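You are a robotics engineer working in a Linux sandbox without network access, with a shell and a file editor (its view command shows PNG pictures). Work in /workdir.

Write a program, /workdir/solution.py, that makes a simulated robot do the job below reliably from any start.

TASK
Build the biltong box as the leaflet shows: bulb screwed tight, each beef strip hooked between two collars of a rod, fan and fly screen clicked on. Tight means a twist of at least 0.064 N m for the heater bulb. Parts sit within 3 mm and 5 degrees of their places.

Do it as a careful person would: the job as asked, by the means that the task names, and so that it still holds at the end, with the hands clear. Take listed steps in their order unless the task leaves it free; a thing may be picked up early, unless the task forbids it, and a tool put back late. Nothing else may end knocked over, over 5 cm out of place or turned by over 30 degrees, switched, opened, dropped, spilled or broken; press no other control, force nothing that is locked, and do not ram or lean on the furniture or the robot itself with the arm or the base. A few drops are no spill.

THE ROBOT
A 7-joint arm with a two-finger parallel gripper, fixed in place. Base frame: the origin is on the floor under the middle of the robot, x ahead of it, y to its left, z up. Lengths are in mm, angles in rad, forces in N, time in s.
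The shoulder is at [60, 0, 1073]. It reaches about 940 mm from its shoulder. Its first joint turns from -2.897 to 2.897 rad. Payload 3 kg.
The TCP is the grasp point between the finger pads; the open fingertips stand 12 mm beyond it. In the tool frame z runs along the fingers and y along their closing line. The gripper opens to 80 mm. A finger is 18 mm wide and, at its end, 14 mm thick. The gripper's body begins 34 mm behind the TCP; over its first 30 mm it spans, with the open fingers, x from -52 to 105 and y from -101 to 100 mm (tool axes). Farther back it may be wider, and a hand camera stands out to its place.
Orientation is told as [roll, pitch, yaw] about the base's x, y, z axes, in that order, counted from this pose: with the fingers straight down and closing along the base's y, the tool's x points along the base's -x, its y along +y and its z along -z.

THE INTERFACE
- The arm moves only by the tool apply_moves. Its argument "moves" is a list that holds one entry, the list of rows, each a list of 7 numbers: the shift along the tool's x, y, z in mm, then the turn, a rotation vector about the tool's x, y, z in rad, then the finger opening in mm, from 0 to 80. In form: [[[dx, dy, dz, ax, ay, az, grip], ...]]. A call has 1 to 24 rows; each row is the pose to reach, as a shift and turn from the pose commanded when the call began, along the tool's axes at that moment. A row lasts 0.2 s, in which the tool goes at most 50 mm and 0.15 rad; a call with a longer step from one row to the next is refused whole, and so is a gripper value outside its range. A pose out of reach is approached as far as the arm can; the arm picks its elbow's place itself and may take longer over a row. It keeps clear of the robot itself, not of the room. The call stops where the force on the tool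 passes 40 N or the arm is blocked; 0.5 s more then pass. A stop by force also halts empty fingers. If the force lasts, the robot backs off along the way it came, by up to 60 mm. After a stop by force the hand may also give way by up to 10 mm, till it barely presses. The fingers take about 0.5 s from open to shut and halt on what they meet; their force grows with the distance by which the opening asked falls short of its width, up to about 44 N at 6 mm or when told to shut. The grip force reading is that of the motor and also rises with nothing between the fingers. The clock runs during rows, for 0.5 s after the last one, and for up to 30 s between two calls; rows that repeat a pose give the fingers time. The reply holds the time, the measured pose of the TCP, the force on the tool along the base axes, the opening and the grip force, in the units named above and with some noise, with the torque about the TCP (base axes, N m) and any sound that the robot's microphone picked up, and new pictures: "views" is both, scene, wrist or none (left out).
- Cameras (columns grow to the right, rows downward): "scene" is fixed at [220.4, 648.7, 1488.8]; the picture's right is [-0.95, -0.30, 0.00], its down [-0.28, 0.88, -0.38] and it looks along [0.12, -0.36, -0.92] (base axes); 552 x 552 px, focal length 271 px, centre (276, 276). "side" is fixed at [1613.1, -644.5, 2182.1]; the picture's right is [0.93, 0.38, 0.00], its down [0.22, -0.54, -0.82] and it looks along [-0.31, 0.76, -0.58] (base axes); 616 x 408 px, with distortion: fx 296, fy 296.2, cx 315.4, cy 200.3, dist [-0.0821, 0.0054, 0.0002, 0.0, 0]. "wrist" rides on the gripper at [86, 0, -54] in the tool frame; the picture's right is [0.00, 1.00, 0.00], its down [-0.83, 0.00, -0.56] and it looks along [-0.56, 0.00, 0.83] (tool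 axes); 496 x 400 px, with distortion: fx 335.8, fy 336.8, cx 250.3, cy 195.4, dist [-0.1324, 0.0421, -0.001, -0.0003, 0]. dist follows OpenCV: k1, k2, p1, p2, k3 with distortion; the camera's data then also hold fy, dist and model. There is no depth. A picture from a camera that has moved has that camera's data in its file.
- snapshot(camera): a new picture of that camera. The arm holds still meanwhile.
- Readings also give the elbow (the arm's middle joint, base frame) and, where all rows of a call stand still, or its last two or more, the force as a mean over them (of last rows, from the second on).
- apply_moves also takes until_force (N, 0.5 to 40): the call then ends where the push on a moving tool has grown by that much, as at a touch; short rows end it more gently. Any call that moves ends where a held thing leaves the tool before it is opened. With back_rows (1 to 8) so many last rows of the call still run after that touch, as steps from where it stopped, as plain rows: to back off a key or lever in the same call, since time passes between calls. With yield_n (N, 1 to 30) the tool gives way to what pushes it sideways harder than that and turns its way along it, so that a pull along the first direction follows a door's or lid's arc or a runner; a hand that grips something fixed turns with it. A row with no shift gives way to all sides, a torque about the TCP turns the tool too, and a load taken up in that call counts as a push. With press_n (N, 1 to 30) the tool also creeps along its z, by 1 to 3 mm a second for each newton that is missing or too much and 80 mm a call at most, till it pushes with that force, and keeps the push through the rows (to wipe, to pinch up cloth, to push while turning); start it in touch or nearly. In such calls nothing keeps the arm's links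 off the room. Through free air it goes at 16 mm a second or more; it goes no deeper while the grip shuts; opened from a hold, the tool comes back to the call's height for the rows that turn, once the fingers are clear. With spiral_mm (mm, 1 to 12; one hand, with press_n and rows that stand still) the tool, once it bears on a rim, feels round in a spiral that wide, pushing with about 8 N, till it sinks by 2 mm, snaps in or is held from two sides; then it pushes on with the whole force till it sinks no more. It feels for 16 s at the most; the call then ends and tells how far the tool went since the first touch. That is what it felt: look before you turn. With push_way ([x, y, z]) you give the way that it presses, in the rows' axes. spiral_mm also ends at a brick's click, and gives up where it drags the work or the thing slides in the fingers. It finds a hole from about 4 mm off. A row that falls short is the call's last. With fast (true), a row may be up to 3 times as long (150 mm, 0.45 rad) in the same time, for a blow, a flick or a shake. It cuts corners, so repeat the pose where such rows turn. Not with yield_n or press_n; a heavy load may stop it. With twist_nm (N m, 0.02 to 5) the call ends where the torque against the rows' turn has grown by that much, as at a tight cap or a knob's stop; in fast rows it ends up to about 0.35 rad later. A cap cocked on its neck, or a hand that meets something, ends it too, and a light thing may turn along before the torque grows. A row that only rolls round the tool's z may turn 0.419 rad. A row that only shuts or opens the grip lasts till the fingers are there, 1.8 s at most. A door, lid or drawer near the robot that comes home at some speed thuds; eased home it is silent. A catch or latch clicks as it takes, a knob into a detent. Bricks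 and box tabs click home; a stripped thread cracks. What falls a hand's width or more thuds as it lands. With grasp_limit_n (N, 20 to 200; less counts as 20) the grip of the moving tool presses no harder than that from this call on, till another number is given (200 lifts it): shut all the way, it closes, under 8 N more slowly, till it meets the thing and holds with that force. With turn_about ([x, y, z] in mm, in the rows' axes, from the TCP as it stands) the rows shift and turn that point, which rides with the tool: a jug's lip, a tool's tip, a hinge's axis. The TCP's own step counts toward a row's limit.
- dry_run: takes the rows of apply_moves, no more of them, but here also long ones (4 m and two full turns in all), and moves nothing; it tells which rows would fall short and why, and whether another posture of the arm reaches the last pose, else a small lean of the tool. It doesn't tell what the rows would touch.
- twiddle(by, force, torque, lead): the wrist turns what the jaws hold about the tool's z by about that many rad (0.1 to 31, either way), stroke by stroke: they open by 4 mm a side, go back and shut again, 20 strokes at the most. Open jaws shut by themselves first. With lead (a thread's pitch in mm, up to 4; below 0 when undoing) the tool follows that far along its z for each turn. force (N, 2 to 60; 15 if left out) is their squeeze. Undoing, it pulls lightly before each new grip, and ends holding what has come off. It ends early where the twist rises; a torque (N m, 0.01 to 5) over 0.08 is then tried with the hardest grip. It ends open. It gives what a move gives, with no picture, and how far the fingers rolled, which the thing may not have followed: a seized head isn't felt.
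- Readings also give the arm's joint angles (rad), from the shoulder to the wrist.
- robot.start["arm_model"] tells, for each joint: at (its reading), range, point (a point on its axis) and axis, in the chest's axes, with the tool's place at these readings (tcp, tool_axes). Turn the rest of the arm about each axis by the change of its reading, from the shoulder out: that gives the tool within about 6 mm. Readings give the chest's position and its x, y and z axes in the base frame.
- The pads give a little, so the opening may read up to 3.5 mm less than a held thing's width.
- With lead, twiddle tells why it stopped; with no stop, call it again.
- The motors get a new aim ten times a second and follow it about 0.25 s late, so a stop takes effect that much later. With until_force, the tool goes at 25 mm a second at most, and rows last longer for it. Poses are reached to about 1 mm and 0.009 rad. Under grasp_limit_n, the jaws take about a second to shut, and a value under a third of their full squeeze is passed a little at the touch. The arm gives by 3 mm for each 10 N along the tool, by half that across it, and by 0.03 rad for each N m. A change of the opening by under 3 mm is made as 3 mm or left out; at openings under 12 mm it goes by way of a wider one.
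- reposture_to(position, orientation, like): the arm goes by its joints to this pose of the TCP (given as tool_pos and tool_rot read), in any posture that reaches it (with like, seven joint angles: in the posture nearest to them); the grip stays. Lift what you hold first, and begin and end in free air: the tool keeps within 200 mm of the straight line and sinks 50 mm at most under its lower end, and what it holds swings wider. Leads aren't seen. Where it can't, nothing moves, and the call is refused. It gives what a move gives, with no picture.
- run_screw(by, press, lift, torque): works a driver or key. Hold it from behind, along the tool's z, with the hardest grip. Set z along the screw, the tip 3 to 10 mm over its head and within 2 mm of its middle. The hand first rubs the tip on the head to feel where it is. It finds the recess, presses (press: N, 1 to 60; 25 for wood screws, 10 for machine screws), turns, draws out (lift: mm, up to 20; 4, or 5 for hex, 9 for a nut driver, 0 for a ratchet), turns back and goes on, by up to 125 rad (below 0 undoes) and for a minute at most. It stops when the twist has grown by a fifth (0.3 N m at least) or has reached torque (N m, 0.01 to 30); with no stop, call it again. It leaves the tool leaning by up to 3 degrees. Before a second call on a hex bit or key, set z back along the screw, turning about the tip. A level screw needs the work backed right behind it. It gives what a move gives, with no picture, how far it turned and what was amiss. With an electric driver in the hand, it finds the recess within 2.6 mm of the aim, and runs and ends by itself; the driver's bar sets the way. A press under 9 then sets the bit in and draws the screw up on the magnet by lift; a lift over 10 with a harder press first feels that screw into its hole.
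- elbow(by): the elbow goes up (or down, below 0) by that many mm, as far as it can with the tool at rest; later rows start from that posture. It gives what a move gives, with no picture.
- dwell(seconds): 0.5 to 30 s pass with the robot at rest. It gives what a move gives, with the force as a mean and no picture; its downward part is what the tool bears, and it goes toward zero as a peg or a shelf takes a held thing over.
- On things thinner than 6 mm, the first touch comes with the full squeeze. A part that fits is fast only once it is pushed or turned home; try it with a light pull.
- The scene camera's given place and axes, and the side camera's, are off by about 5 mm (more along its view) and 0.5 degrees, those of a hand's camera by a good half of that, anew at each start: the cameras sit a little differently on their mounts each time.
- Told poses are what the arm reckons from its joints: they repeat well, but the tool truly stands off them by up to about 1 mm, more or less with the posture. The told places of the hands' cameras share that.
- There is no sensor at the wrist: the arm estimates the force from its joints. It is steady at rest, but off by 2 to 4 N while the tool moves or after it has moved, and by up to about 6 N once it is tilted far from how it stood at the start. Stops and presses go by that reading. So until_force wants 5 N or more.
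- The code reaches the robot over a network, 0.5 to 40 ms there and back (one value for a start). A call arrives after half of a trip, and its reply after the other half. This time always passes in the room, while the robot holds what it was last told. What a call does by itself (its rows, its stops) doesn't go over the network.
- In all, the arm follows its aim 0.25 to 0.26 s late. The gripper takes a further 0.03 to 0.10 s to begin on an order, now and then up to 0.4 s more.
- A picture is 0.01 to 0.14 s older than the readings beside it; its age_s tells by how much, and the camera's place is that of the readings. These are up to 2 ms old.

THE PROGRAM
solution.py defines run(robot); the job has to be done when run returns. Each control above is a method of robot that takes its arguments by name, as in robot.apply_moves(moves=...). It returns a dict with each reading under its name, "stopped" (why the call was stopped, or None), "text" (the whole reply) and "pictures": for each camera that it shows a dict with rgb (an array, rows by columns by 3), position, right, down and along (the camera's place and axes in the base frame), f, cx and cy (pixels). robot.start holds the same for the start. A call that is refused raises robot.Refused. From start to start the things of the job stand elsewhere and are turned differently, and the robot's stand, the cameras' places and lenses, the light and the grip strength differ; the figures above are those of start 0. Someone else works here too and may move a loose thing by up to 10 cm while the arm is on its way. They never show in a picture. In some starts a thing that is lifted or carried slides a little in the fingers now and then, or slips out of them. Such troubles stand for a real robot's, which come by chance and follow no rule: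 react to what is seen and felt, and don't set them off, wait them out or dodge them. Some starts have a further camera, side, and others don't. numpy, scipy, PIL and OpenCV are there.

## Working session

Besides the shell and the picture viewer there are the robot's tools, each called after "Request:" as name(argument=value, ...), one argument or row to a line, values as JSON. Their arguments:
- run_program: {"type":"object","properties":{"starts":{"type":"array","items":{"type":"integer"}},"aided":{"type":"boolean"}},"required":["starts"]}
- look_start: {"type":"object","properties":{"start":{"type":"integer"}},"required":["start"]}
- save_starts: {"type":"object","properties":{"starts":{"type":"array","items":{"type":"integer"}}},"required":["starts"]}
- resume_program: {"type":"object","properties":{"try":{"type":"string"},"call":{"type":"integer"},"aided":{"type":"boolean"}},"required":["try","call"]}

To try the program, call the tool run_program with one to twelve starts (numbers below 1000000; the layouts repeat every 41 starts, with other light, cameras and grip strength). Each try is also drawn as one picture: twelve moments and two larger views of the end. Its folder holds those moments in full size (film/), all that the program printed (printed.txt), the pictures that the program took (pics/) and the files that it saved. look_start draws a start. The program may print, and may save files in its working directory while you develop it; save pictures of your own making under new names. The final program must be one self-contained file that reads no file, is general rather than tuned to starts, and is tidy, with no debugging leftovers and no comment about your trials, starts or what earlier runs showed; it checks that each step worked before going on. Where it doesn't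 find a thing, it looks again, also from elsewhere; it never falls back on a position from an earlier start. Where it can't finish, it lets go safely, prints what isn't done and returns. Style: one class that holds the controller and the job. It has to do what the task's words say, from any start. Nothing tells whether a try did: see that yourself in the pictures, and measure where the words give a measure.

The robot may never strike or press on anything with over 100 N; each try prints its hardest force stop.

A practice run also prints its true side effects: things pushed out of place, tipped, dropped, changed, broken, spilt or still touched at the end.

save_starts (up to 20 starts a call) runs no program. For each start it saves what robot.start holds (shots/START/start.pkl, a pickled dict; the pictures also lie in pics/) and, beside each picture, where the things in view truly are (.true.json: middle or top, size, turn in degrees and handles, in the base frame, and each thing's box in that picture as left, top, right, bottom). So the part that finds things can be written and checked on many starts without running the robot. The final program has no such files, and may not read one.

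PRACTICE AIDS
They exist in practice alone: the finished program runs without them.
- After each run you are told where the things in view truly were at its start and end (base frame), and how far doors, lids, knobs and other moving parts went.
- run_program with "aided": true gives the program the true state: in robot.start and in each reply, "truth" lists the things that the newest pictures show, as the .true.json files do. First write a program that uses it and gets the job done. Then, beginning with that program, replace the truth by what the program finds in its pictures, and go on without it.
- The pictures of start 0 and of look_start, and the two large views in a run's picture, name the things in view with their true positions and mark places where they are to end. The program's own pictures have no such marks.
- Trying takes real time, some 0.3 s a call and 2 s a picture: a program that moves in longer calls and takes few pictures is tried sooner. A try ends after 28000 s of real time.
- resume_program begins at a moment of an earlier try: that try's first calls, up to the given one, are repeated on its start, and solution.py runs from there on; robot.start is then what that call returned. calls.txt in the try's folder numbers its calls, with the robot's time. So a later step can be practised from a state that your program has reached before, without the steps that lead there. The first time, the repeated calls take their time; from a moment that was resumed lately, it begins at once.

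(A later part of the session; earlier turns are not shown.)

```bash
cd /workdir; cat src/30_arm.py src/40_eye.py
```

```text
class BiltongBox:
    """The controller and the job."""

    def __init__(self, robot):
        self.robot = robot
        self.reply = robot.start
        self.grip = 80.0
        self.resync()
        arm, chest = robot.start["arm_model"], np.array(robot.start["chest position"])
        self.joint_zero, self.joint_range = np.array(arm["at"]), np.array(arm["range"])
        self.joint_points, self.joint_axes = arm["point"] + chest, unit(np.array(arm["axis"]))
        self.tool_zero = pose(arm["tcp"] + chest, np.transpose(arm["tool_axes"]))
        self.shoulder = self.joint_points[1]
        self.table = 740.0
        self.camera_fix = np.zeros(6)
        self.ceiling = 250.0
        self.place, self.shapes, self.bulk = {}, dict(SHAPES), dict(BULK)
        self.stock_rack(PANELS)
        self.load, self.held = None, np.eye(4)
        self.origin = self.goal = None
        self.spare_rods, self.shoved = [], set()
        self.snaps = 0

    # ------------------------------------------------------------------ the arm

    @property
    def tool(self):
        turn = Rotation.from_euler("xyz", self.reply["tool_rot"]).as_matrix()
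        return pose(self.reply["tool_pos"], turn @ FINGERS_DOWN)

    @property
    def force(self):
        return np.array(self.reply["contact_force"])

    def azimuth(self, point):
        return np.arctan2(*(point[:3] - self.shoulder)[1::-1])

    def stretch(self, tools):
        """How far the wrist is from the shoulder at these tool poses."""
        tools = np.asarray(tools)
        along = tools[..., :3, 2]
        wrist = tools[..., :3, 3] - WRIST_BACK * along - self.shoulder
        height = np.sum(wrist * along, axis=-1)
        return np.hypot(height, np.sqrt(np.sum(wrist ** 2, axis=-1) - height ** 2) - WRIST_ASIDE)

    def twist(self, tool):
        """The hand's turn from the arm's plane, and its lean as a rotation vector."""
        axis = np.cross(-Z, tool[:3, 2])
        lean = unit(axis) * np.arctan2(np.linalg.norm(axis), -tool[2, 2])
        upright = pose(turn=-lean) @ tool @ pose(turn=FINGERS_DOWN)
        return wrap(yaw_of(upright) - self.azimuth(tool[:3, 3]) - 45 * DEG) + 45 * DEG, lean

    def links(self, joints):
        """A point on each joint's axis, the axes and the tool's pose at these joint angles."""
        chain, points, axes = np.eye(4), [], []
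        for point, axis, angle in zip(self.joint_points, self.joint_axes, joints - self.joint_zero):
            points.append(carry(chain, point))
            axes.append(chain[:3, :3] @ axis)
            chain = chain @ spin(axis, angle, point)
        return np.array(points), np.array(axes), chain @ self.tool_zero

    def joints_for(self, tool, joints=None):
        """Joint angles that reach a pose, near the given ones or else with the elbow up; or None."""
        if joints is None:
            joints = [self.azimuth(tool[:3, 3]), 0.3, 0.0, 1.6, 0.0, 1.2, -self.twist(tool)[0]]
        low, high = self.joint_range[:, 0] + 0.12, self.joint_range[:, 1] - 0.12
        low[3] = 0.55
        for _ in range(60):
            points, axes, now = self.links(np.array(joints))
            miss = np.r_[tool[:3, 3] - now[:3, 3], 200 * rotvec(tool @ inverse(now))]
            if np.linalg.norm(miss) < 0.5:
                return np.array(joints)
            slope = np.c_[np.cross(axes, now[:3, 3] - points), 200 * axes].T
            change = slope.T @ np.linalg.solve(slope @ slope.T + 50 * np.eye(6), miss)
            joints = np.clip(joints + change * min(1.0, 0.3 / np.abs(change).max()), low, high)
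        return None

    def reaches(self, *tools):
        return all(self.stretch(t) <= STRETCH and abs(self.azimuth(t[:3, 3])) < 100 * DEG
                   and self.joints_for(t) is not None for t in tools)

    def line(self, start, end, step=45.0, turn=0.13):
        way = inverse(start) @ end
        count = int(max(np.linalg.norm(way[:3, 3]) / step, np.linalg.norm(rotvec(way)) / turn)) + 1
        return [between(start, end, (i + 1) / count) for i in range(count)]

    def resync(self):
        """Takes the measured pose for the commanded one."""
        self.aim, self.doubt = self.tool, 4 * SCATTER

    def track(self, aim):
        """Follows the commanded pose, which the arm does not tell, with a Kalman filter on the measured one."""
        lever = np.eye(6)
        lever[:3, 3:] = np.cross(np.eye(3), (aim - self.aim)[:3, 3]).T
        self.aim, self.doubt = aim, lever @ self.doubt @ lever.T + SCATTER * np.repeat([0.1, 0.005], 3)
        if np.linalg.norm(self.force) < 5 and not self.reply["stopped"]:
            gain = self.doubt @ np.linalg.inv(self.doubt + SCATTER)
            change = gain @ np.r_[(self.tool - aim)[:3, 3], rotvec(self.tool @ inverse(aim))]
            self.aim = pose(change[:3]) @ spin(change[3:], 1.0, aim[:3, 3]) @ aim
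            self.doubt = self.doubt - gain @ self.doubt

    def move(self, *tools, step=45.0, **options):
        """Goes in straight lines through these poses. False if the arm stopped before the last."""
        path = [self.aim]
        for tool in tools:
            path += self.line(path[-1], tool, step)
        for first in range(1, len(path), 21):
            batch = [self.aim] + self.line(self.aim, path[first], 49.0, 0.145) + path[first + 1:first + 21]
            steps = [inverse(self.aim) @ tool for tool in batch[1:]]
            rows = [[*map(float, np.r_[s[:3, 3], rotvec(s)]), float(self.grip)] for s in steps]
            self.reply = self.robot.apply_moves(moves=[rows], **options)
            self.note_reply()
            self.snaps += bool(re.search(r"heard:.*(snap|click)", self.reply["text"]))
            if self.load and ("left the tool" in (self.reply["stopped"] or "")
                              or self.reply["opening"] < JAWS[self.load][1] - 4):
                self.resync()
                raise Trouble(f"the {self.unload()} slipped out of the fingers")
            touch = re.search(r"row (\d+): the force on the tool changed", self.reply["stopped"] or "")
            if touch:
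                start, end = batch[int(touch[1]) - 1:int(touch[1]) + 1]
                way = (end - start)[:3, 3]
                self.track(between(start, end, np.clip((self.tool - start)[:3, 3] @ way / (way @ way + 1e-6), -1, 2)))
                return False
            miss = inverse(self.tool) @ batch[-1]
            give = 6 + 0.4 * np.linalg.norm(self.force)
            if self.reply["stopped"] or np.linalg.norm(miss[:3, 3]) > give or np.linalg.norm(rotvec(miss)) > 0.1:
                self.resync()
                return False
            self.track(batch[-1])
        return True

    def go(self, *tools, **options):
        if not self.move(*tools, **options):
            raise Trouble(f"the arm was held up: {self.reply['stopped'] or 'it fell short'}")

    def feel(self, tool, force=10.0, step=10.0):
        """Goes slowly to a pose. False if it touched something on the way."""
        return self.move(tool, step=step, until_force=force)

    def jaws(self, opening, **options):
        """Opens or shuts the fingers and tells the opening reached."""
        self.grip = opening
        self.move(self.aim, self.aim, **options)
        return self.reply["opening"]

    def arc(self, start, end):
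        """Poses from one to the other round the robot's stand, the hand turning as its joint allows."""
        ends = []
        for tool in (start, end):
            twist, lean = self.twist(tool)
            ends.append(np.r_[np.linalg.norm(tool[:2, 3] - self.shoulder[:2]), self.azimuth(tool[:3, 3]),
                              tool[2, 3], twist, lean])
        way = ends[1] - ends[0]
        length = np.linalg.norm([way[0], way[1] * max(ends[0][0], ends[1][0]), way[2]])
        count = int(max(length / 45, (abs(way[1] + way[3]) + np.linalg.norm(way[4:])) / 0.13)) + 1
        path = []
        for share in (np.arange(count) + 1) / count:
            radius, azimuth, height, twist, *lean = ends[0] + way * share
            at = [*(self.shoulder[:2] + radius * np.array([np.cos(azimuth), np.sin(azimuth)])), height]
            path.append(pose(at, lean) @ hand(0 * Z, azimuth + twist))
        return path

    def within_reach(self, tool):
        """The pose, drawn toward the robot as far as the arm needs."""
        inward = unit((self.shoulder - tool[:3, 3]) * [1, 1, 0])
        for _ in range(200):
            if self.stretch(tool) <= STRETCH:
                break
            tool = pose(2 * inward) @ tool
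        return tool

    def raised(self, tool):
        """The pose, lifted till the hand and its load are above everything on the table."""
        points = [HAND[::5], [(0, -54, 12), (0, 54, 12)]]
        points += [carry(self.held, skin(*box, 500)) for box in self.bulk.get(self.load, [])]
        lowest = carry(tool, np.vstack(points))[:, 2].min()
        return self.within_reach(shift(z=max(0.0, self.table + self.ceiling - lowest)) @ tool)

    def travel(self, tool):
        """Rises till it is clear of everything, crosses over and comes down."""
        up, over = self.raised(self.aim), self.raised(tool)
        path = self.line(self.aim, up) + [self.raised(p) for p in self.arc(up, over)] + self.line(over, tool)
        self.go(*map(self.within_reach, path[:-1]), tool)
    # ------------------------------------------------------------------ the camera

    def picture(self):
        """Takes a picture with the hand camera; the fingers and what they hold are masked out."""
        self.move(self.aim, self.aim)
        view = self.view_of(self.robot.snapshot(camera="wrist")["pictures"]["wrist"], self.reply["opening"])
        if self.load in WATCHED:
            self.measure_load(view)
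        for low, high in self.bulk.get(self.load, []):
            self.blind(view, carry(view["tool"] @ self.held, skin(np.subtract(low, 1.5), np.add(high, 1.5), 25)))
        return view

    def measure_load(self, view):
        """Notes how far the held thing has slid down in the fingers."""
        shape = dict(self.shapes[self.load], edges=self.shapes[self.load]["edges"] * (np.arange(12) != 10))
        drops = np.arange(-4.0, 8.1, 1.0)
        shares = np.array([self.fit(shape, view["tool"] @ shift(z=drop) @ self.held, [view], (0.3, 0.5, 0.3, 0, 0.006, 0),
                                    3, pivot=inverse(self.held))[1] for drop in drops])
        best = int(np.argmax(shares))
        self.trace("held", self.load, shares[3:6].max(), shares[best], drops[best], 0.0)
        if shares[best] > max(0.4, shares[np.abs(drops) < 1.5].max() + 0.1):
            self.held = shift(z=drops[shares > shares[best] - 0.03].mean()) @ self.held

    def view_of(self, shot, opening):
        left, _, right = np.linalg.svd(np.array([shot["right"], shot["down"], shot["along"]]).T)
        view = dict(rgb=shot["rgb"].astype(np.float32), told=pose(shot["position"], left @ right),
                    focal=np.array([shot["f"], shot.get("fy", shot["f"])]),
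                    centre=np.array([shot["cx"], shot["cy"]]), dist=np.array(shot.get("dist", np.zeros(5))))
        view["tool"] = view["told"] @ inverse(pose(CAMERA_AT, CAMERA_AXES.T))
        view["free"] = np.ones(view["rgb"].shape[:2], np.uint8)
        for side in (1, -1):
            corners = [(x, side * (opening / 2 + y), z) for x in (-13, 13)
                       for y, z in ((-3, 15), (17, 15), (-3, -16), (34, -16))]
            self.blind(view, carry(view["tool"], corners))
        return view

    def blind(self, view, corners):
        """Marks what a convex body with these corners hides in a picture."""
        pixels = self.project(view, corners, np.zeros(6), everywhere=True)
        cv2.fillConvexPoly(view["free"], cv2.convexHull(np.clip(pixels, -3000, 3000).astype(np.int32)), 0)

    def eye(self, view, fix=None):
        fix = self.camera_fix if fix is None else fix
        return view["told"] @ pose(fix[:3], fix[3:] / 300)

    def project(self, view, points, fix=None, everywhere=False):
        """The pixels of these points; those far outside the picture come out as NaN."""
        local = carry(inverse(self.eye(view, fix)), points)
        flat = local[..., :2] / np.maximum(local[..., 2:], 1.0)
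        square = np.sum(flat ** 2, axis=-1, keepdims=True)
        if not everywhere:
            flat = np.where(square < 1.4, flat, np.nan)
        k1, k2, p1, p2 = view["dist"][:4]
        square = np.minimum(square, 1.4)
        x, y = flat[..., :1], flat[..., 1:]
        skew = np.concatenate([2 * p1 * x * y + p2 * (square + 2 * x * x),
                               2 * p2 * x * y + p1 * (square + 2 * y * y)], axis=-1)
        return (flat * (1 + k1 * square + k2 * square ** 2) + skew) * view["focal"] + view["centre"]

    def sample(self, image, pixels, mode=cv2.INTER_LINEAR):
        grid = np.nan_to_num(pixels, nan=-9.0).astype(np.float32)
        flat = grid if grid.ndim == 3 else grid.reshape(1, -1, 2)
        values = cv2.remap(image, flat, None, mode, borderMode=cv2.BORDER_CONSTANT, borderValue=0)
        return values.reshape(grid.shape[:-1] + image.shape[2:])

    def viewpoint(self, target, distance, heading, slope):
        """A reachable tool pose from which the camera looks at a point, down by about that slope."""
        level = np.array([np.cos(heading), np.sin(heading), 0.0])
        at = target - distance * (np.cos(slope) * level - np.sin(slope) * Z)
        radial = unit((target - self.shoulder) * [1, 1, 0])
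        sense = -1.0 if np.linalg.norm(target[:2] - self.shoulder[:2]) > 480 else 1.0
        past = spin(X, -20 * DEG * (self.load == "plate"))
        for _ in range(40):
            along = unit(target - at)
            down = unit(np.cross(along, np.cross(Z, level)))
            tool = pose(at, np.c_[np.cross(down, along), down, along]) @ past @ inverse(pose(CAMERA_AT, CAMERA_AXES.T))
            if self.raised(tool)[2, 3] > tool[2, 3]:
                at = at + 10 * Z
            elif self.reaches(tool):
                return tool
            else:
                at = at + 12 * sense * radial
        return None

    def look(self, target, distance, heading, slope=60 * DEG):
        """A list with one picture of a point, or an empty one if no such view can be reached."""
        tool = self.viewpoint(np.array(target, float), distance, heading, slope)
        if tool is None:
            return []
        self.travel(tool)
        return [self.picture()]

    # ------------------------------------------------------------------ matching models to pictures

    def visible_edges(self, shape, where, view):
        """The model's samples that a picture shows: places and outward steps in its frame, and signs."""
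        edges = shape["edges"]
        eye = carry(inverse(where), self.eye(view)[:3, 3])
        points, out, faces, radius, signs = edges[:, :3], edges[:, 3:6], edges[:, 6:9], edges[:, 9:10], edges[:, 10]
        sight = unit(eye - points)
        aside = unit(np.cross(out, sight))
        along = np.where(radius != 0, out, np.cross(faces, out))
        out = np.where(radius != 0, aside * np.sign(radius), out)
        points = points + aside * radius
        seen = (radius[:, 0] != 0) | (np.sum(faces * sight, axis=1) > 0.08)
        seen &= (edges[:, 11] == 0) | (np.sum(out * sight, axis=1) < 0.02)
        seen &= np.abs(np.sum(along * sight, axis=1)) < 0.97
        with np.errstate(divide="ignore", invalid="ignore"):
            for low, high in shape["solids"]:
                near, far = (low + 0.3 - points) / sight, (high - 0.3 - points) / sight
                enter, leave = np.minimum(near, far).max(axis=1), np.maximum(near, far).min(axis=1)
                seen &= ~((enter < leave) & (leave > 0))
        pixels = self.project(view, carry(where, points))
        size = np.array(view["free"].shape[::-1])
        seen &= np.all((pixels > 4) & (pixels < size - 5), axis=1)
        seen &= self.sample(view["free"], pixels, cv2.INTER_NEAREST) > 0
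        return points[seen], out[seen], along[seen], signs[seen]

    def match_edges(self, shape, where, view, reach):
        """For each visible sample the nearest clear edge in the picture, within reach pixels."""
        points, out, along, signs = self.visible_edges(shape, where, view)
        if len(points) == 0:
            return None
        pixels, ahead, beyond = (self.project(view, carry(where, points + d)) for d in (0, 0.1 * along, 0.1 * out))
        tangent = unit(ahead - pixels)
        normal = tangent[:, ::-1] * [1, -1]
        normal *= np.sign(np.sum(normal * (beyond - pixels), axis=1, keepdims=True))
        offsets = np.arange(-np.ceil(reach) - 1.5, np.ceil(reach) + 1.6, 0.5)
        line = pixels[:, None] + offsets[:, None] * normal[:, None]
        profile = sum(self.sample(view["rgb"], line + s * tangent[:, None], cv2.INTER_CUBIC) for s in (-1, 0, 1)) / 3
        level = (profile[:, :-3] + profile[:, 3:]).mean(axis=2) / 2
        drop = (profile[:, :-3] + profile[:, 1:-2] - profile[:, 2:-1] - profile[:, 3:]) / 2
        offsets = offsets[:-3] + 0.75
        strength = np.where(signs[:, None] == 0, np.sqrt(np.mean(drop ** 2, axis=2)),
                            signs[:, None] * (drop @ shape["colour"]))
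        before, peak, after = strength[:, :-2], strength[:, 1:-1], strength[:, 2:]
        contrast = peak / (level[:, 1:-1] + 40)
        worth = np.where((peak >= before) & (peak > after) & (contrast > 0.045), np.sqrt(np.abs(contrast)), 0)
        worth = worth * np.exp(-0.5 * (offsets[1:-1] / reach) ** 2)
        rows, best = np.arange(len(points)), worth.argmax(axis=1)
        before, peak, after = before[rows, best], peak[rows, best], after[rows, best]
        offset = offsets[1:-1][best] + 0.25 * (before - after) / np.minimum(before - 2 * peak + after, -1e-6)
        weight = np.where(worth[rows, best] > 0, np.minimum(contrast[rows, best] / 0.2, 1.0), 0.0)
        offset = np.where(weight > 0, offset, 0.0)
        scale = view["focal"][0] / np.linalg.norm(carry(where, points) - view["told"][:3, 3], axis=1)
        return dict(view=view, points=points, normal=normal, weight=weight, slack=np.maximum(0.9, 0.7 * scale),
                    goal=np.sum(pixels * normal, axis=1) + offset)

    def fit(self, shape, where, views, free=(30, 30, 0.5, 0, 0, 0.5), reach=6.0, calibrate=False, pivot=np.eye(4)):
        """Moves a model onto its edges in the pictures.

        free tells how far it may be expected to shift along and turn about the axes of the pivot,
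        a frame of its own.
        Returns its pose and the share of its visible edges that were found.
        """
        spread = np.r_[free, np.array([2.0, 2.0, 3.0, 2.0, 2.0, 2.0]) * calibrate]
        active = np.flatnonzero(spread)
        state = np.zeros(12)

        def posed(s):
            return where @ pivot @ pose(s[:3], s[3:6]) @ inverse(pivot)

        def misses(s, matches):
            p, fix = posed(s), self.camera_fix + s[6:]
            return np.nan_to_num(np.concatenate([
                np.sum(self.project(m["view"], carry(p, m["points"]), fix) * m["normal"], axis=1) - m["goal"]
                for m in matches]), nan=99.0)

        for width in np.r_[np.geomspace(reach, 1.5, 5), 1.5]:
            matches = [m for m in (self.match_edges(shape, posed(state), view, width) for view in views) if m]
            if not matches:
                return where, 0.0
            trust = np.concatenate([m["weight"] for m in matches])
            for _ in range(2):
                miss = misses(state, matches)
                slope = np.array([(misses(state + 1e-3 * spread * np.eye(12)[i], matches) - miss) / 1e-3
                                  for i in active]).T
                weight = trust / (1 + (miss / (0.35 * width)) ** 2) ** 2
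                prior = np.r_[state[:6], self.camera_fix][active] / spread[active]
                state[active] -= spread[active] * np.linalg.solve(
                    slope.T * weight @ slope + np.eye(len(active)), slope.T @ (weight * miss) + prior)
                self.camera_fix = self.camera_fix + state[6:]
                state[6:] = 0
        found = (np.abs(misses(state, matches)) < np.concatenate([m["slack"] for m in matches])) & (trust > 0)
        return posed(state), found.sum() / max(len(found), min(120, 0.2 * len(shape["edges"])))

    def candidates(self, shape, views, centre, radius, cell):
        """The poses round a point, and at its height, at which the model's key edges match best."""
        edges = shape["key"]
        border = int(np.abs(np.hypot(edges[:, 0], edges[:, 1])).max() / cell) + 2
        size = 2 * int(radius / cell) + 1
        axis = (np.arange(size + 2 * border) - size // 2 - border) * cell
        floor = np.stack(np.meshgrid(axis + centre[0], axis + centre[1], [centre[2]]), axis=-1)[:, :, 0]
        layers = []
        for height in np.unique(edges[:, 2]):
            field, cover = np.zeros(floor.shape[:2] + (2,), np.float32), np.zeros(floor.shape[:2], np.float32)
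            for view in views:
                pixels = self.project(view, floor + height * Z)
                seen = cv2.erode(self.sample(view["free"], pixels, cv2.INTER_NEAREST), np.ones((5, 5), np.uint8))
                flat = cv2.GaussianBlur(self.sample(view["rgb"] @ shape["colour"], pixels), (0, 0), 0.6)
                rise = np.dstack([cv2.Sobel(flat, cv2.CV_32F, 1, 0), cv2.Sobel(flat, cv2.CV_32F, 0, 1)])
                field += rise * (seen / (np.linalg.norm(rise, axis=2) + 60))[..., None]
                cover += seen
            field = cv2.GaussianBlur(field / (cover + 0.3)[..., None], (0, 0), 0.7)
            layer = edges[edges[:, 2] == height]
            layers.append((field[..., 0].copy(), field[..., 1].copy(), layer[::len(edges) // 150 + 1]))
        best, best_yaw = np.full((size, size), -np.inf, np.float32), np.zeros((size, size))
        for angle in np.arange(0, shape["period"] + 1e-6, 1.5 / border):
            turn, score = pose(turn=Z * angle), np.zeros((size, size), np.float32)
            for rise_x, rise_y, layer in layers:
                cells = np.round(carry(turn, layer[:, :3])[:, :2] / cell).astype(int) + border
                for (i, j), (u, v, _) in zip(cells, -layer[:, 10:11] * carry(turn, layer[:, 3:6])):
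                    score = cv2.scaleAdd(rise_x[j:j + size, i:i + size], u, score)
                    score = cv2.scaleAdd(rise_y[j:j + size, i:i + size], v, score)
            best_yaw[score > best] = angle
            best = np.maximum(best, score)
        found = []
        for _ in range(8):
            j, i = np.unravel_index(best.argmax(), best.shape)
            found.append(pose(floor[j + border, i + border], Z * best_yaw[j, i]))
            cv2.circle(best, (int(i), int(j)), 5, -1e9, -1)
        return found
```

```bash
cd /workdir; cat src/45_room.py src/50_find.py
```

```text
    # ------------------------------------------------------------------ keeping clear

    def gap(self, points, without=()):
        """How near these points come to the things on the table."""
        least = np.inf
        for name, where in self.place.items():
            if name not in without:
                local = carry(inverse(where), points)
                for low, high in self.bulk[name]:
                    beyond = np.maximum(low - local, local - high)
                    apart = np.linalg.norm(np.maximum(beyond, 0), axis=1) + np.minimum(beyond.max(axis=1), 0)
                    least = min(least, apart.min())
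        return least

    def clearance(self, tool, opening, without=()):
        """How far the hand and the wrist stay from other things at a pose; -100 if it is out of reach."""
        joints = self.joints_for(tool) if self.stretch(tool) <= STRETCH else None
        if joints is None:
            return -100.0
        points, axes, _ = self.links(joints)
        housing = carry(pose(points[5], np.c_[axes[4], np.cross(axes[5], axes[4]), axes[5]]), HOUSING)
        forearm = [point - back * axes[4] for point in housing[::3] if (point - points[5]) @ axes[5] > 40
                   for back in (40, 80)]
        fingers = [(x, side * (opening / 2 + y), z) for x in (-9.5, 9.5) for side in (1, -1)
                   for y, z in ((0, 12), (14, 12), (15, 0), (16, -10), (20, -17), (24, -24), (28, -30))]
        body = carry(tool, HAND)
        return min(self.gap(body), body[:, 2].min() - self.table, self.gap(carry(tool, fingers), without),
                   self.gap(np.vstack([housing, forearm])) - 5)

    def strain(self, tool, opening, without=(), rise=0.0):
        """How cramped and twisted the arm is at a pose; inf where it won't do or can't rise from there."""
        twist = self.twist(tool)[0]
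        if self.stretch(shift(z=rise) @ tool) > STRETCH or not -1.9 < twist < 3.4:
            return np.inf
        room = self.clearance(tool, opening, without)
        return max(0.0, 20 - room) ** 2 / 12 + 1.5 * abs(twist) if room > 1 else np.inf

    def cheapest(self, options, strain):
        """Of the (cost, pose) options the one with the least sum of cost and strain, and that sum."""
        least, best = np.inf, None
        for cost, option in sorted(options, key=lambda pair: pair[0]):
            if cost < least and cost + (extra := strain(option)) < least:
                least, best = cost + extra, option
        return least, best

    def best_grasp(self, name, where, grasps, opening):
        return self.cheapest(grasps, lambda g: self.strain(where @ g, opening, (name, HOLDERS.get(name)), 33))

    def best_seat(self, name, seats, grasp, opening):
        frame = self.place["frame"]
        return self.cheapest([(0.0, seat) for seat in seats],
                             lambda seat: self.strain(frame @ seat @ grasp, opening, (), ENTRIES.get(name, 0)))

    def seated(self, name, grasps, seats, opening):
        """The grasps, with the strain at the thing's seat added to their costs."""
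        return [(cost + self.best_seat(name, seats, grasp, opening)[0], grasp) for cost, grasp in grasps]

    def choose(self, name, where, grasps, opening):
        cost, grasp = self.best_grasp(name, where, grasps, opening)
        if grasp is None:
            raise Trouble(f"there is no room to take hold of the {name}")
        self.trace("chose", name, cost, grasp)
        return grasp

    def plan_shove(self, name, trouble, sideways=(0,)):
        """Poses through which to slide a holder a little way, so that the trouble ahead is least."""
        start = self.place[name]
        if name in self.shoved and trouble(start) < np.inf:
            return []
        outline = np.vstack([skin(low, np.minimum(high, [np.inf, np.inf, 30])) for low, high in self.bulk[name]])
        margin = min(4.0, self.gap(carry(start, outline), (name, "rod")))

        def cost(way):
            self.place[name] = way[-1]
            poses = [between(a, b, share) for a, b in zip([start] + way, way) for share in (0.5, 1)]
            if min(self.gap(carry(p, outline), (name, "rod")) for p in poses) < margin:
                return np.inf
            return trouble(way[-1])

        ways = [(0.0, [start])]
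        for x, y, turn in itertools.product(sideways, np.arange(-42, 43, 10.5), range(-24, 25, 8)):
            if np.hypot(x, y) <= 42:
                ways.append((10 + 0.3 * np.hypot(x, y) + 0.4 * abs(turn),
                             [start @ shift(x, y), start @ pose((x, y, 0), Z * turn * DEG)]))
        least, best = self.cheapest(ways, cost)
        self.place[name] = start
        self.trace("shove", name, least, best and inverse(start) @ best[-1])
        return best if best and len(best) > 1 else []

    def shove(self, name, way):
        """Slides a holder by the part that stands in it, which is in the hand."""
        if way:
            fixed = inverse(self.place[name]) @ self.aim
            path = [self.aim]
            for where in way:
                path += self.line(path[-1], where @ fixed, 4.0, 0.03)
            self.shoved.add(name)
            try:
                self.move(*path[1:], until_force=25)
            finally:
                self.st("shoved")
                self.place[name] = self.aim @ inverse(fixed)
                self.origin = self.aim @ self.held

    # ------------------------------------------------------------------ finding things

    def polar(self, azimuth, radius, height=0.0):
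        return np.r_[self.shoulder[:2] + radius * np.array([np.cos(azimuth), np.sin(azimuth)]), self.table + height]

    def distance(self, where):
        return np.linalg.norm(where[:2, 3] - self.shoulder[:2])

    def refit(self, name, where, views, free=None, reach=8.0):
        """A thing's pose near where it was thought to be, and the share of its edges that were seen."""
        shape = self.shapes[name]
        found, share = self.fit(shape, where, views, free or (30, 30, 0, 0, 0, 0.5 * (shape["period"] > 0)), reach)
        if reach > 4 or share > ENOUGH[name] - 0.2: self.trace(name, share, found)
        return found, share

    def spot(self, name, views, centre, radius):
        """All poses round a point at which the pictures show a thing of this kind, the best first."""
        guesses = self.candidates(self.shapes[name], views, centre, radius, 5 if name == "frame" else 2.5)
        found = []
        for where, share in sorted((self.refit(name, g, views, reach=4) for g in guesses), key=lambda pair: -pair[1]):
            if share >= ENOUGH[name] and all(apart(where, other) > 20 for other in found):
                found.append(where)
        return found

    def find_frame(self):
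        """Sweeps the table for the frame and calibrates the camera on it. Gives the far and the close pictures."""
        first, views = self.azimuth(self.tool[:3, 3]), []
        for turn, radius in ((0, 600), (30, 600), (-30, 600), (60, 600), (-60, 600), (0, 760), (0, 430), (-95, 600)):
            azimuth = np.clip(first + turn * DEG, -85 * DEG, 85 * DEG)
            views += self.look(self.polar(azimuth, radius), 660, azimuth, 68 * DEG)
            found = self.spot("frame", views[-2:], self.polar(azimuth, radius), 480)
            if found:
                break
        else:
            raise Trouble("the frame was not found")
        where, close = found[0], []
        middle = carry(where, 112 * Z)
        for heading, distance, slope in ((0, 400, 50), (0, 360, 80), (85, 360, 72), (170, 380, 75), (-80, 360, 72),
                                         (-40, 380, 55)):
            close += self.look(middle, distance, self.azimuth(middle) + heading * DEG, slope * DEG)
        where = self.refit("frame", where, close)[0]
        for _ in range(2):
            where, share = self.fit(self.shapes["frame"], where, close, (30, 30, 0.3, 0, 0, 0.5), 5, calibrate=True)
        self.trace("calibrated", share, self.camera_fix, where)
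        if share < 0.75:
            self.camera_fix = np.zeros(6)
            raise Trouble("the camera could not be calibrated on the frame")
        self.place["frame"] = where
        return views, close

    def redness(self, where, views):
        """How clearly the pictures show the red switch where a frame with this pose would have it."""
        patch = carry(where, [(x, -83, z) for x in (64, 67, 70, 73, 76) for z in (9, 12, 15)])
        best = 0.0
        for view in views:
            if carry(inverse(where), view["told"][:3, 3])[1] < -100:
                red, green, _ = np.median(self.sample(view["rgb"], self.project(view, patch)), axis=0)
                best = max(best, (red - green) / (red + green + 30))
        return best

    def face_front(self, views):
        """Turns the frame's pose so that its -y side is the one with the switch."""
        both = either_way(self.place["frame"])
        for side in sorted(both, key=lambda p: self.redness(p, views)):
            reds = [self.redness(p, views) for p in both]
            if max(reds) > 0.55 and 0.1 < min(reds) < max(reds) - 0.2:
                break
            views = views + self.look(carry(side, (70, -83, 10)), 330, yaw_of(side) + 90 * DEG, 60 * DEG)
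        reds = [self.redness(p, views) for p in both]
        self.trace("red", np.array(reds))
        if max(reds) < max(0.4, min(reds) + 0.1):
            raise Trouble("the front of the frame was not found")
        self.place["frame"] = both[int(np.argmax(reds))]

    def overview(self, shift_by=0.0):
        """Pictures of the table round the frame."""
        frame, views = self.place["frame"], []
        for turn, farther in ((-32, -20), (-18, -110), (0, -130), (30, -40), (20, 120)):
            azimuth = min(self.azimuth(frame[:3, 3]) + (turn + shift_by) * DEG, 88 * DEG)
            views += self.look(self.polar(azimuth, self.distance(frame) + farther, 40), 470, azimuth, 66 * DEG)
        return views

    def note(self, name, found):
        """Keeps the place of a thing, and that of its holder."""
        where = found[0]
        if name in self.place and self.shapes[name]["period"] == np.pi:
            where = max(either_way(where), key=lambda p: p[:3, 0] @ self.place[name][:3, 0])
        elif name == "stand":
            where = max(either_way(where), key=lambda p: self.distance(p @ shift(x=1)))
        if name == "bulb":
            self.place["holder"] = where
        if name == "rod" and (len(found) > len(self.spare_rods) or "cradle" not in self.place):
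            cradle = self.place["cradle"] = pose(np.mean(found, axis=0)[:3, 3], where[:3, :3])
            where, *others = sorted(found, key=lambda rod: -apart(rod, self.place["frame"]))
            self.spare_rods = [inverse(cradle) @ rod for rod in others]
        self.place[name] = where

    def survey(self):
        """Finds the frame and all the parts."""
        far, close = self.find_frame()
        self.face_front(far + close)
        views = far + self.overview()
        names = ("bulb", "plate", "rack", "rod", "stand", "lid", "fan", "screen")
        for name in names:
            found = self.spot(name, views, self.place["frame"][:3, 3], 480)
            if found:
                self.note(name, found)
        for name in names:
            if name not in self.place:
                self.search(name)

    def search(self, name):
        """Looks for a thing round its last place, then all over the table."""
        last = self.place.get(name)
        heights = [self.table] + [self.table + 6.7 - ROD_HEIGHT] * (name == "rod")
        for nearby, turn in [(True, 0), (True, 50)] * (last is not None) + [(False, 0), (False, 14), (False, -14)]:
            centre = (last if nearby else self.place["frame"])[:3, 3]
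            if nearby:
                middle = centre + self.bulk[name][-1][1][2] / 2 * Z
                views = self.look(middle, 420, self.azimuth(centre) + turn * DEG, 72 * DEG)
            else:
                views = self.overview(turn)
            for height in [centre[2]] * bool(centre[2] > self.table + 5) + heights:
                found = self.spot(name, views, np.r_[centre[:2], height], 170 if nearby else 520)
                if found:
                    return self.note(name, found)
        raise Trouble(f"the {name} was not found")

    def confirm(self, name):
        """Takes a picture to check a thing's place. False if it had to be corrected by much."""
        where = self.place[name]
        seen, share = self.refit(name, where, [self.picture()])
        if share < ENOUGH[name]:
            self.search(name)
            return False
        self.place[name] = seen
        return apart(seen, where) < 6

    def locate(self, name, heading, back=60.0, height=330.0):
        """Looks down on a thing with the hand upright, and gives its pose."""
        for attempt in range(4):
            self.travel(self.raised(hand(carry(self.place[name], (height + 25 * attempt) * Z), heading) @ shift(x=back)))
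            if self.confirm(name):
                return self.place[name]
        raise Trouble(f"the {name} could not be located")
```

```bash
cd /workdir; cat src/60_hand.py src/70_job.py src/90_tmp.py
```

```text
    # ------------------------------------------------------------------ taking and letting go

    def hover(self, tool, height):
        return self.within_reach(shift(z=height) @ tool)

    def heading(self, tool):
        return self.azimuth(tool[:3, 3]) + self.twist(tool)[0]

    def holding_at(self, where):
        """The tool pose that puts the load at a pose."""
        return where @ inverse(self.held)

    def height_over(self, where):
        return (inverse(where) @ self.tool @ self.held)[2, 3]

    def grasp(self, name, where, grasp):
        """Comes down on a thing and shuts the fingers. False, with the fingers open, if they missed it."""
        opening, least, most = JAWS[name]
        target = where @ grasp
        self.jaws(opening)
        if not self.feel(shift(z=max(0.0, self.table + 13.5 - target[2, 3])) @ target):
            self.trace("missed", name, self.reply["stopped"])
            return False
        if not least - 4 < self.jaws(0, grasp_limit_n=20 if name == "bulb" else 200) < most + 1.5:
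            self.trace("missed", name, self.reply["opening"])
            self.jaws(opening)
            return False
        miss = inverse(target) @ self.tool
        self.load, self.held = name, inverse(grasp @ pose(miss[:3, 3] * [1, 0, 1], rotvec(miss) * Y))
        if self.shapes[name]["period"] == 0:
            self.held = self.held @ spin(Z, yaw_of(inverse(self.held) @ pose(turn=FINGERS_DOWN)))
        self.origin = self.aim @ self.held
        self.place.pop(name, None)
        self.st("took", name)
        return True

    def take(self, name, grasps):
        """Takes hold of a thing on the table."""
        for attempt in range(6):
            if name not in self.place:
                self.search(name)
            grasp = self.choose(name, self.place[name], grasps, JAWS[name][0])
            self.grip = 80.0
            self.travel(self.hover(self.place[name] @ grasp, 130 + 10 * attempt))
            if self.confirm(name):
                if self.grasp(name, self.place[name], grasp):
                    return
                grasps = [(cost + 6 * (other is grasp), other) for cost, other in grasps]
                self.go(self.hover(self.aim, 130), step=25)
        raise Trouble(f"the {name} could not be picked up")

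    def lift(self):
        self.go(self.hover(self.aim, 40), step=12)

    def bring(self, seats, opening, **view):
        """Carries the load over the frame, looks at both, and gives the seat that suits."""
        grasp = inverse(self.held)
        seat = self.best_seat(self.load, seats, grasp, opening)[1]
        if seat is None:
            raise Trouble(f"there is no room to put the {self.load} in")
        self.goal = self.locate("frame", self.heading(self.place["frame"] @ seat @ grasp), **view) @ seat
        return self.goal

    def come_over(self, where):
        """Carries the load to a pose from above, the last of the way by feel."""
        tool = self.holding_at(where)
        self.travel(self.hover(tool, np.clip(self.raised(tool)[2, 3] - tool[2, 3], 0, 25)))
        if self.load in WATCHED:
            self.picture()
        self.feel(self.holding_at(where))

    def stir(self, where, half, sway, along):
        """Stirs the load, which meets a rim at this pose and is twice half long, so that it drops in."""
        path = []
        for k in range(41):
            one, other, lengthwise = sway * np.sin(2 * np.pi * k / np.array([8.0, 5.7, 13.3]))
            path.append(where @ pose((along * lengthwise, (one + other) / 2, 2 - 3.5 * k / 40), Z * (one - other) / half / 2))
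        self.move(*map(self.holding_at, path + [where @ shift(z=-1.5)]))

    def lower_into(self, seat, slack, half):
        """Lowers the load till it rests within slack of its seat, stirring it in where it meets a rim."""
        for attempt in range(5):
            if self.feel(self.holding_at(seat @ shift(z=-8)), 7, 3):
                break
            height = self.height_over(seat)
            self.st("seat", attempt, height)
            if height < slack:
                return
            self.stir(seat @ shift(z=height), half, 2.0 + attempt, 0.8)
        raise Trouble(f"the {self.load} did not go into its seat")

    def slide_down(self, seat, depth):
        """Feeds the held panel into grooves of this depth and lets it down to their bottom."""
        mouth = seat @ shift(z=depth)
        self.come_over(mouth @ shift(z=6))
        for attempt in range(6):
            if self.feel(self.holding_at(mouth @ shift(z=-14)), 6, 2):
                break
            height = self.height_over(mouth)
            self.st("mouth", attempt, height)
            self.stir(mouth @ shift(z=height), self.bulk[self.load][0][1][0], 2.2 + 0.5 * attempt, 0.25 * attempt)
        else:
            raise Trouble(f"the {self.load} panel did not enter its grooves")
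        for _ in range(3):
            if self.feel(self.holding_at(seat @ shift(z=12)), 12):
                break
            self.st("down", self.height_over(seat))
        touched = not self.feel(self.holding_at(seat @ shift(z=-8)), 8, 2)
        self.st("bottom", self.height_over(seat))
        if not touched or self.height_over(seat) > 10:
            raise Trouble(f"the {self.load} panel did not come to the bottom of its grooves")

    def hook_on(self, seat):
        """Hangs the held strip over a rod or the stand's bar."""
        for way in UNHOOK[::-1]:
            if not self.feel(self.holding_at(seat @ way), 7, 10 if way is UNHOOK[-1] else 4):
                self.st("hook on", way)
        touched = not self.feel(self.holding_at(seat @ shift(z=-7)), 6, 2)
        self.st("hung", self.height_over(seat))
        if not touched or self.height_over(seat) > 3.5:
            self.unhook(seat)
            raise Trouble("the hook did not catch")

    def unhook(self, where):
        for way in UNHOOK:
            if not self.feel(self.holding_at(where @ way), 8, 4):
                self.st("unhook", way)

    def unload(self):
        """Notes that the load has left the fingers, and where it is likely to lie. Gives its name."""
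        name, last, self.load = self.load, self.tool @ self.held, None
        near = [p for p in (self.origin, self.goal) if p is not None and apart(p, last) < 30]
        self.place[name] = near[-1] if near else pose([*last[:2, 3], self.table], Z * yaw_of(last))
        return name

    def release(self, opening):
        """Lets go and draws the fingers out."""
        self.unload()
        self.jaws(opening)
        self.go(self.within_reach(self.aim @ shift(z=-45)), step=15)

    def put_back(self):
        """Returns the load to where it was taken from."""
        name, self.goal = self.load, None
        self.feel(self.raised(self.aim), 20)
        if name == "hook":
            self.come_over(self.origin @ UNHOOK[-1])
            self.hook_on(self.origin)
        elif HOLDERS.get(name) == "rack":
            self.slide_down(self.origin, 30)
        else:
            self.come_over(self.origin @ shift(z=30))
            self.feel(self.holding_at(self.origin @ shift(z=-8)), 7, 3)
        self.release(JAWS[name][0])

    def clear_hand(self):
        """Puts down what the hand holds, at worst on whatever is below it, and rises."""
        if self.load:
            with contextlib.suppress(Trouble):
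                self.put_back()
        if self.load:
            with contextlib.suppress(Trouble):
                self.feel(shift(z=self.table - self.aim[2, 3]) @ self.aim, 7)
                self.release(JAWS[self.load][0])
        self.feel(self.raised(self.aim), 20)

    def sits(self, name):
        """Whether the thing that has just left the hand is seen at its goal."""
        if self.goal is None or self.place.get(name) is not self.goal:
            return False
        self.grip = 80.0
        self.go(self.hover(self.aim, 60))
        views, middle = [self.picture()], carry(self.goal, np.mean(self.bulk[name][0], axis=0))
        for turn in (None, 0.0, 1.0):
            if turn is not None:
                views = self.look(middle, 300, self.azimuth(middle) + turn, 72 * DEG)
            found, share = self.fit(self.shapes[name], self.goal, views, (2, 2, 2, 0.02, 0.02, 0.03), 6)
            self.trace("sits", name, share, inverse(self.goal) @ found)
            if share > SEATED[name] and np.linalg.norm(carry(found @ inverse(self.goal), middle) - middle) < 4.5:
                del self.place[name]
                return True
        return False

    def built_in(self, low, high):
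        """Notes that a box in the frame is now filled."""
        shape = self.shapes["frame"]
        self.shapes["frame"] = dict(shape, solids=np.vstack([shape["solids"], [(low, high)]]))
        self.bulk["frame"] = self.bulk["frame"] + [(low, high)]

    # ------------------------------------------------------------------ the steps of the leaflet

    def set_bulb(self):
        self.take("bulb", GRASPS["bulb"])
        self.lift()
        seat = self.bring(BULB_SEATS, 36)
        self.come_over(seat @ shift(z=135))
        self.feel(self.holding_at(seat @ shift(z=25)), 15)
        self.picture()
        self.lower_into(seat, 8, 200)
        self.release(36)
        return self.sits("bulb")

    def tighten_bulb(self):
        """Screws the bulb down in strokes short enough for the hand to stay clear of the posts."""
        grasp = hand(47.5 * Z)
        seat = min(BULB_SEATS, key=lambda s: abs(self.twist(self.place["frame"] @ s @ grasp)[0]))
        home = self.locate("frame", self.heading(self.place["frame"] @ seat @ grasp)) @ seat @ grasp
        self.grip = 36.0
        self.travel(self.hover(home, 135))
        if not self.feel(home, 15):
            raise Trouble("the hand met something on its way to the bulb")
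        stops = 0
        for _ in range(60):
            self.go(home @ spin(Z, -0.3))
            self.reply = self.robot.twiddle(by=0.58, force=15, torque=0.078, lead=2.5)
            self.resync()
            self.st("tw")
            self.grip = max(34.0, self.reply["opening"])
            stops = stops + 1 if "twist" in (self.reply["stopped"] or "") else 0
            if stops == 3 or self.reply["stopped"] and not stops:
                break
        self.go(home)
        self.jaws(44)
        self.feel(self.hover(home, 45), 15)
        self.goal = self.place["bulb"] = home @ inverse(grasp) @ shift(z=-6.5)
        return self.sits("bulb") and stops == 3

    def right_plate(self):
        """Rests the plate on the lid's ring to take it anew with the hand upright."""
        upright = hand(17.5 * Z, yaw_of(inverse(self.held) @ pose(turn=FINGERS_DOWN)))
        lid = self.locate("lid", self.azimuth(self.place["lid"][:3, 3]), 0.0, 260.0)
        rest = min((lid @ pose(28 * Z, Z * k * np.pi / 6) for k in range(12)),
                   key=lambda where: self.strain(where @ upright, 22) + self.strain(self.holding_at(where), 22))
        self.come_over(rest @ shift(z=35))
        self.lower_into(rest, 6, 83)
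        self.origin = rest
        self.unload()
        self.jaws(22)
        self.go(shift(z=4) @ self.aim, rest @ shift(z=4) @ upright)
        if not self.grasp("plate", rest, upright):
            raise Trouble("the plate could not be taken anew")
        self.lift()

    def frame_trouble(self, frame):
        """How hard it is to reach the places of the panels and the strips with the frame at this pose."""
        if any(self.stretch(frame @ seat @ hand((147 + ENTRIES["hook"]) * Z)) > STRETCH for seat in STRIP_SEATS):
            return np.inf
        return sum(self.cheapest(GRASPS[kind], lambda g: self.best_seat(kind, either_way(seat), g, 16)[0])[0]
                   for kind, _, seat in PANELS)

    def lay_plate(self):
        seats = either_way(shift(z=74.5))
        self.take("plate", GRASPS["plate"])
        self.lift()
        if self.best_seat("plate", seats, inverse(self.held), 22)[0] > 20:
            self.right_plate()
        seat = self.bring(seats, 22, back=20.0, height=420.0)
        self.come_over(seat @ shift(z=160))
        self.feel(self.holding_at(seat @ shift(z=14)), 15)
        self.lower_into(seat, 4.5, 83)
        self.origin = seat
        self.shove("frame", self.plan_shove("frame", self.frame_trouble, range(-42, 43, 14)))
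        self.goal = self.origin
        self.release(22)
        return self.sits("plate")

    def locate_panel(self, name, slot):
        """The pose of a panel in the rack."""
        self.grip = 80.0
        for _ in range(3):
            rack = self.place["rack"]
            top = carry(rack, (0, slot, 170))
            views = self.look(top, 300, yaw_of(rack) + 90 * DEG, 55 * DEG)
            views += self.look(top, 230, self.azimuth(top) + wrap(yaw_of(rack) - self.azimuth(top), np.pi), 65 * DEG)
            seen, share = self.refit("rack", rack, views)
            if share < ENOUGH["rack"]:
                self.search("rack")
                continue
            self.place["rack"] = seen
            where, share = max((self.refit(name, seen @ shift(y=slot) @ spin(X, lean, 12 * Z), views,
                                           (10, 2, 0, 0.03, 0, 0.02)) for lean in (0, -0.03, 0.03)), key=lambda pair: pair[1])
            if share >= ENOUGH[name]:
                return where
        raise Trouble(f"the {name} panel was not found")

    def draw_panel(self):
        """Lifts the held panel out of the rack, leaning it toward the robot where the reach needs that."""
        path, lean = [], 0.0
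        for rise in (11, 22, 33, *range(50, 251, 20)):
            for _ in range(40):
                tool = self.holding_at(self.origin @ spin(X, lean, 212 * Z) @ shift(z=rise))
                if self.stretch(tool) <= STRETCH or rise <= 33:
                    break
                lean += DEG
            path.append(tool)
        self.go(*path)

    def slide_in_panel(self, index):
        (name, slot, side), *rest = PANELS[index:]
        grasps = [self.seated(kind, GRASPS[kind], either_way(seat), 16) for kind, _, seat in PANELS[index:]]

        def rack_trouble(rack):
            total = 0.0
            for (kind, y, _), options in zip(rest, grasps[1:]):
                total += self.best_grasp(kind, rack @ shift(y=y), options, 18)[0] if total < np.inf else 0.0
            return total

        self.place.pop(name, None)
        self.stock_rack(PANELS[index:])
        where = self.locate_panel(name, slot)
        grasp = self.choose(name, where, grasps[0], 18)
        way = self.plan_shove("rack", rack_trouble)
        self.travel(shift(z=33) @ where @ grasp)
        if not self.grasp(name, where, grasp):
            raise Trouble(f"the {name} panel could not be picked up")
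        self.shove("rack", way)
        self.draw_panel()
        self.stock_rack(rest)
        self.slide_down(self.bring(either_way(side), 14, back=70.0), 200)
        self.release(16)
        return self.sits(name)

    def stock_rack(self, panels):
        """Notes which panels stand in the rack."""
        self.shapes["rack"] = rack_model(panels)
        self.bulk["rack"] = rack_bulk(panels)

    def lay_rod(self, seat):
        seats = either_way(seat)
        if "rod" not in self.place and self.spare_rods:
            self.place["rod"] = self.place["cradle"] @ self.spare_rods.pop(0)
        self.take("rod", GRASPS["rod"])
        self.shove("cradle", self.plan_shove("cradle", lambda cradle: sum(
            self.best_grasp("rod", cradle @ rod, GRASPS["rod"], 19)[0] for rod in self.spare_rods)))
        self.lift()
        rolled = [self.held @ spin(X, roll * DEG, ROD_HEIGHT * Z) for roll in range(-36, 37, 3)]
        held = self.cheapest([(abs(held[1, 2]) / DEG * 0.5, held) for held in rolled],
                             lambda held: self.best_seat("rod", seats, inverse(held), 16)[0])[1]
        if held is not None:
            self.origin, self.held = self.holding_at(self.origin) @ held, held
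        seat = self.bring(seats, 16)
        self.come_over(seat @ shift(z=32))
        self.lower_into(seat, 7, 99)
        self.release(16)
        return self.sits("rod")

    def hang_strip(self, index):
        seats, free = [STRIP_SEATS[index]], (6, 3, 0.5, 0.05, 0.02, 0.05)
        grasps = self.seated("hook", GRASPS["hook"], seats, 20)
        self.place.pop("hook", None)
        self.grip = 80.0
        where = self.place["stand"] @ shift(x=37 * index - 92.5)
        views = self.look(carry(where, 130 * Z), 200, yaw_of(where) - 60 * DEG, 50 * DEG)
        for first in (True, False):
            where, share = max((self.refit("hook", way, views, free) for way in either_way(where)),
                               key=lambda pair: pair[1])
            grasp = self.choose("hook", where, grasps, 24)
            self.travel(self.within_reach(where @ grasp @ shift(z=-60)))
            if first:
                views.append(self.picture())
        if share < ENOUGH["hook"]:
            self.search("stand")
            raise Trouble("the strip was not at its place")
        if not self.grasp("hook", where, grasp):
            raise Trouble("the strip could not be picked up")
        self.unhook(self.origin)
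        seat = self.bring(seats, 20)
        self.come_over(seat @ shift(y=15, z=ENTRIES["hook"]))
        self.hook_on(seat)
        self.release(20)
        return self.sits("hook")

    def put_on_lid(self):
        self.grip = 80.0
        self.locate("frame", self.azimuth(self.place["frame"][:3, 3]))
        seats = either_way(shift(z=216))
        self.take("lid", self.seated("lid", GRASPS["lid"], seats, 66))
        self.lift()
        seat = self.goal = self.place["frame"] @ self.best_seat("lid", seats, inverse(self.held), 66)[1]
        self.come_over(seat @ shift(z=14))
        self.lower_into(seat, 3.5, 100)
        self.release(72)
        if not self.sits("lid"):
            return False
        self.place["lid"], self.ceiling = seat, 300.0
        return True

    def over_vent(self, height):
        """Looks at the lid and gives the pose at this height over its middle."""
        heading = self.azimuth(self.place["lid"][:3, 3])
        return pose(carry(self.locate("lid", heading, 0.0, 130.0), height * Z), Z * heading)

    def set_on_vent(self, name):
        self.take(name, GRASPS[name])
        self.lift()
        self.snaps = 0
        seat = self.goal = self.over_vent(VENT_HEIGHTS[name])
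        self.come_over(seat @ shift(z=16))
        self.lower_into(seat, 5, 200)
        self.release(72)
        return self.sits(name)

    def click_home(self, name):
        """Presses on the rim of the fan or the screen with both fingertips till it snaps in."""
        self.grip = 80.0
        top = self.over_vent(VENT_HEIGHTS[name] + self.bulk[name][0][1][2])
        self.grip = JAWS[name][1] - 16
        self.travel(top @ hand(24 * Z))
        self.feel(top @ hand(6 * Z), 6, 2)
        self.st("touch", (inverse(top) @ self.tool)[2, 3] - 12)
        while not self.snaps and self.force[2] < 36 and self.aim[2, 3] > top[2, 3] - 6:
            if not self.move(*[shift(z=-1.0) @ self.aim] * 3):
                break
        self.st("pushed", (inverse(top) @ self.tool)[2, 3] - 12)
        self.go(top @ hand(40 * Z), step=10)
        return self.snaps > 0

    # ------------------------------------------------------------------ the job

    def steps(self):
        """Each step's name, its work, the thing that it moves and the room that it fills in the frame."""
        def panel(index, label):
            kind, _, side = PANELS[index]
            return label, partial(self.slide_in_panel, index), kind, np.sort(carry(side, BULK[kind][0]), axis=0)

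        return [("finding the parts", self.survey, None, None),
                ("the bulb", self.set_bulb, "bulb", None), ("tightening the bulb", self.tighten_bulb, None, None),
                ("the drip plate", self.lay_plate, "plate", ((-83, -53, 24), (83, 53, 77))),
                panel(0, "end panel 1"), panel(1, "end panel 2"), panel(2, "the back panel"),
                *((f"rod {k + 1}", partial(self.lay_rod, seat), "rod", None) for k, seat in enumerate(ROD_SEATS)),
                *((f"strip {k + 1}", partial(self.hang_strip, k), "hook", None) for k in range(len(STRIP_SEATS))),
                panel(3, "the front panel"), ("the lid", self.put_on_lid, "lid", None),
                ("the fan", partial(self.set_on_vent, "fan"), "fan", None),
                ("clicking the fan home", partial(self.click_home, "fan"), None, None),
                ("the fly screen", partial(self.set_on_vent, "screen"), "screen", None),
                ("clicking the fly screen home", partial(self.click_home, "screen"), None, None)]

    def persist(self, label, work, name, room):
        """Tries a step till its check shows that it worked. False if it never does."""
        for _ in range(5):
            self.goal = None
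            try:
                done = work() is not False
            except Trouble as trouble:
                print(f"{label}: {trouble}")
                self.trace("TROUBLE", label, trouble)
                self.clear_hand()
                done = name is not None and self.sits(name)
            if done:
                if room is not None:
                    self.built_in(*room)
                return True
        return False

    def note_reply(self): pass
    def trace(self,*a): pass
    def st(self,*a): pass
```

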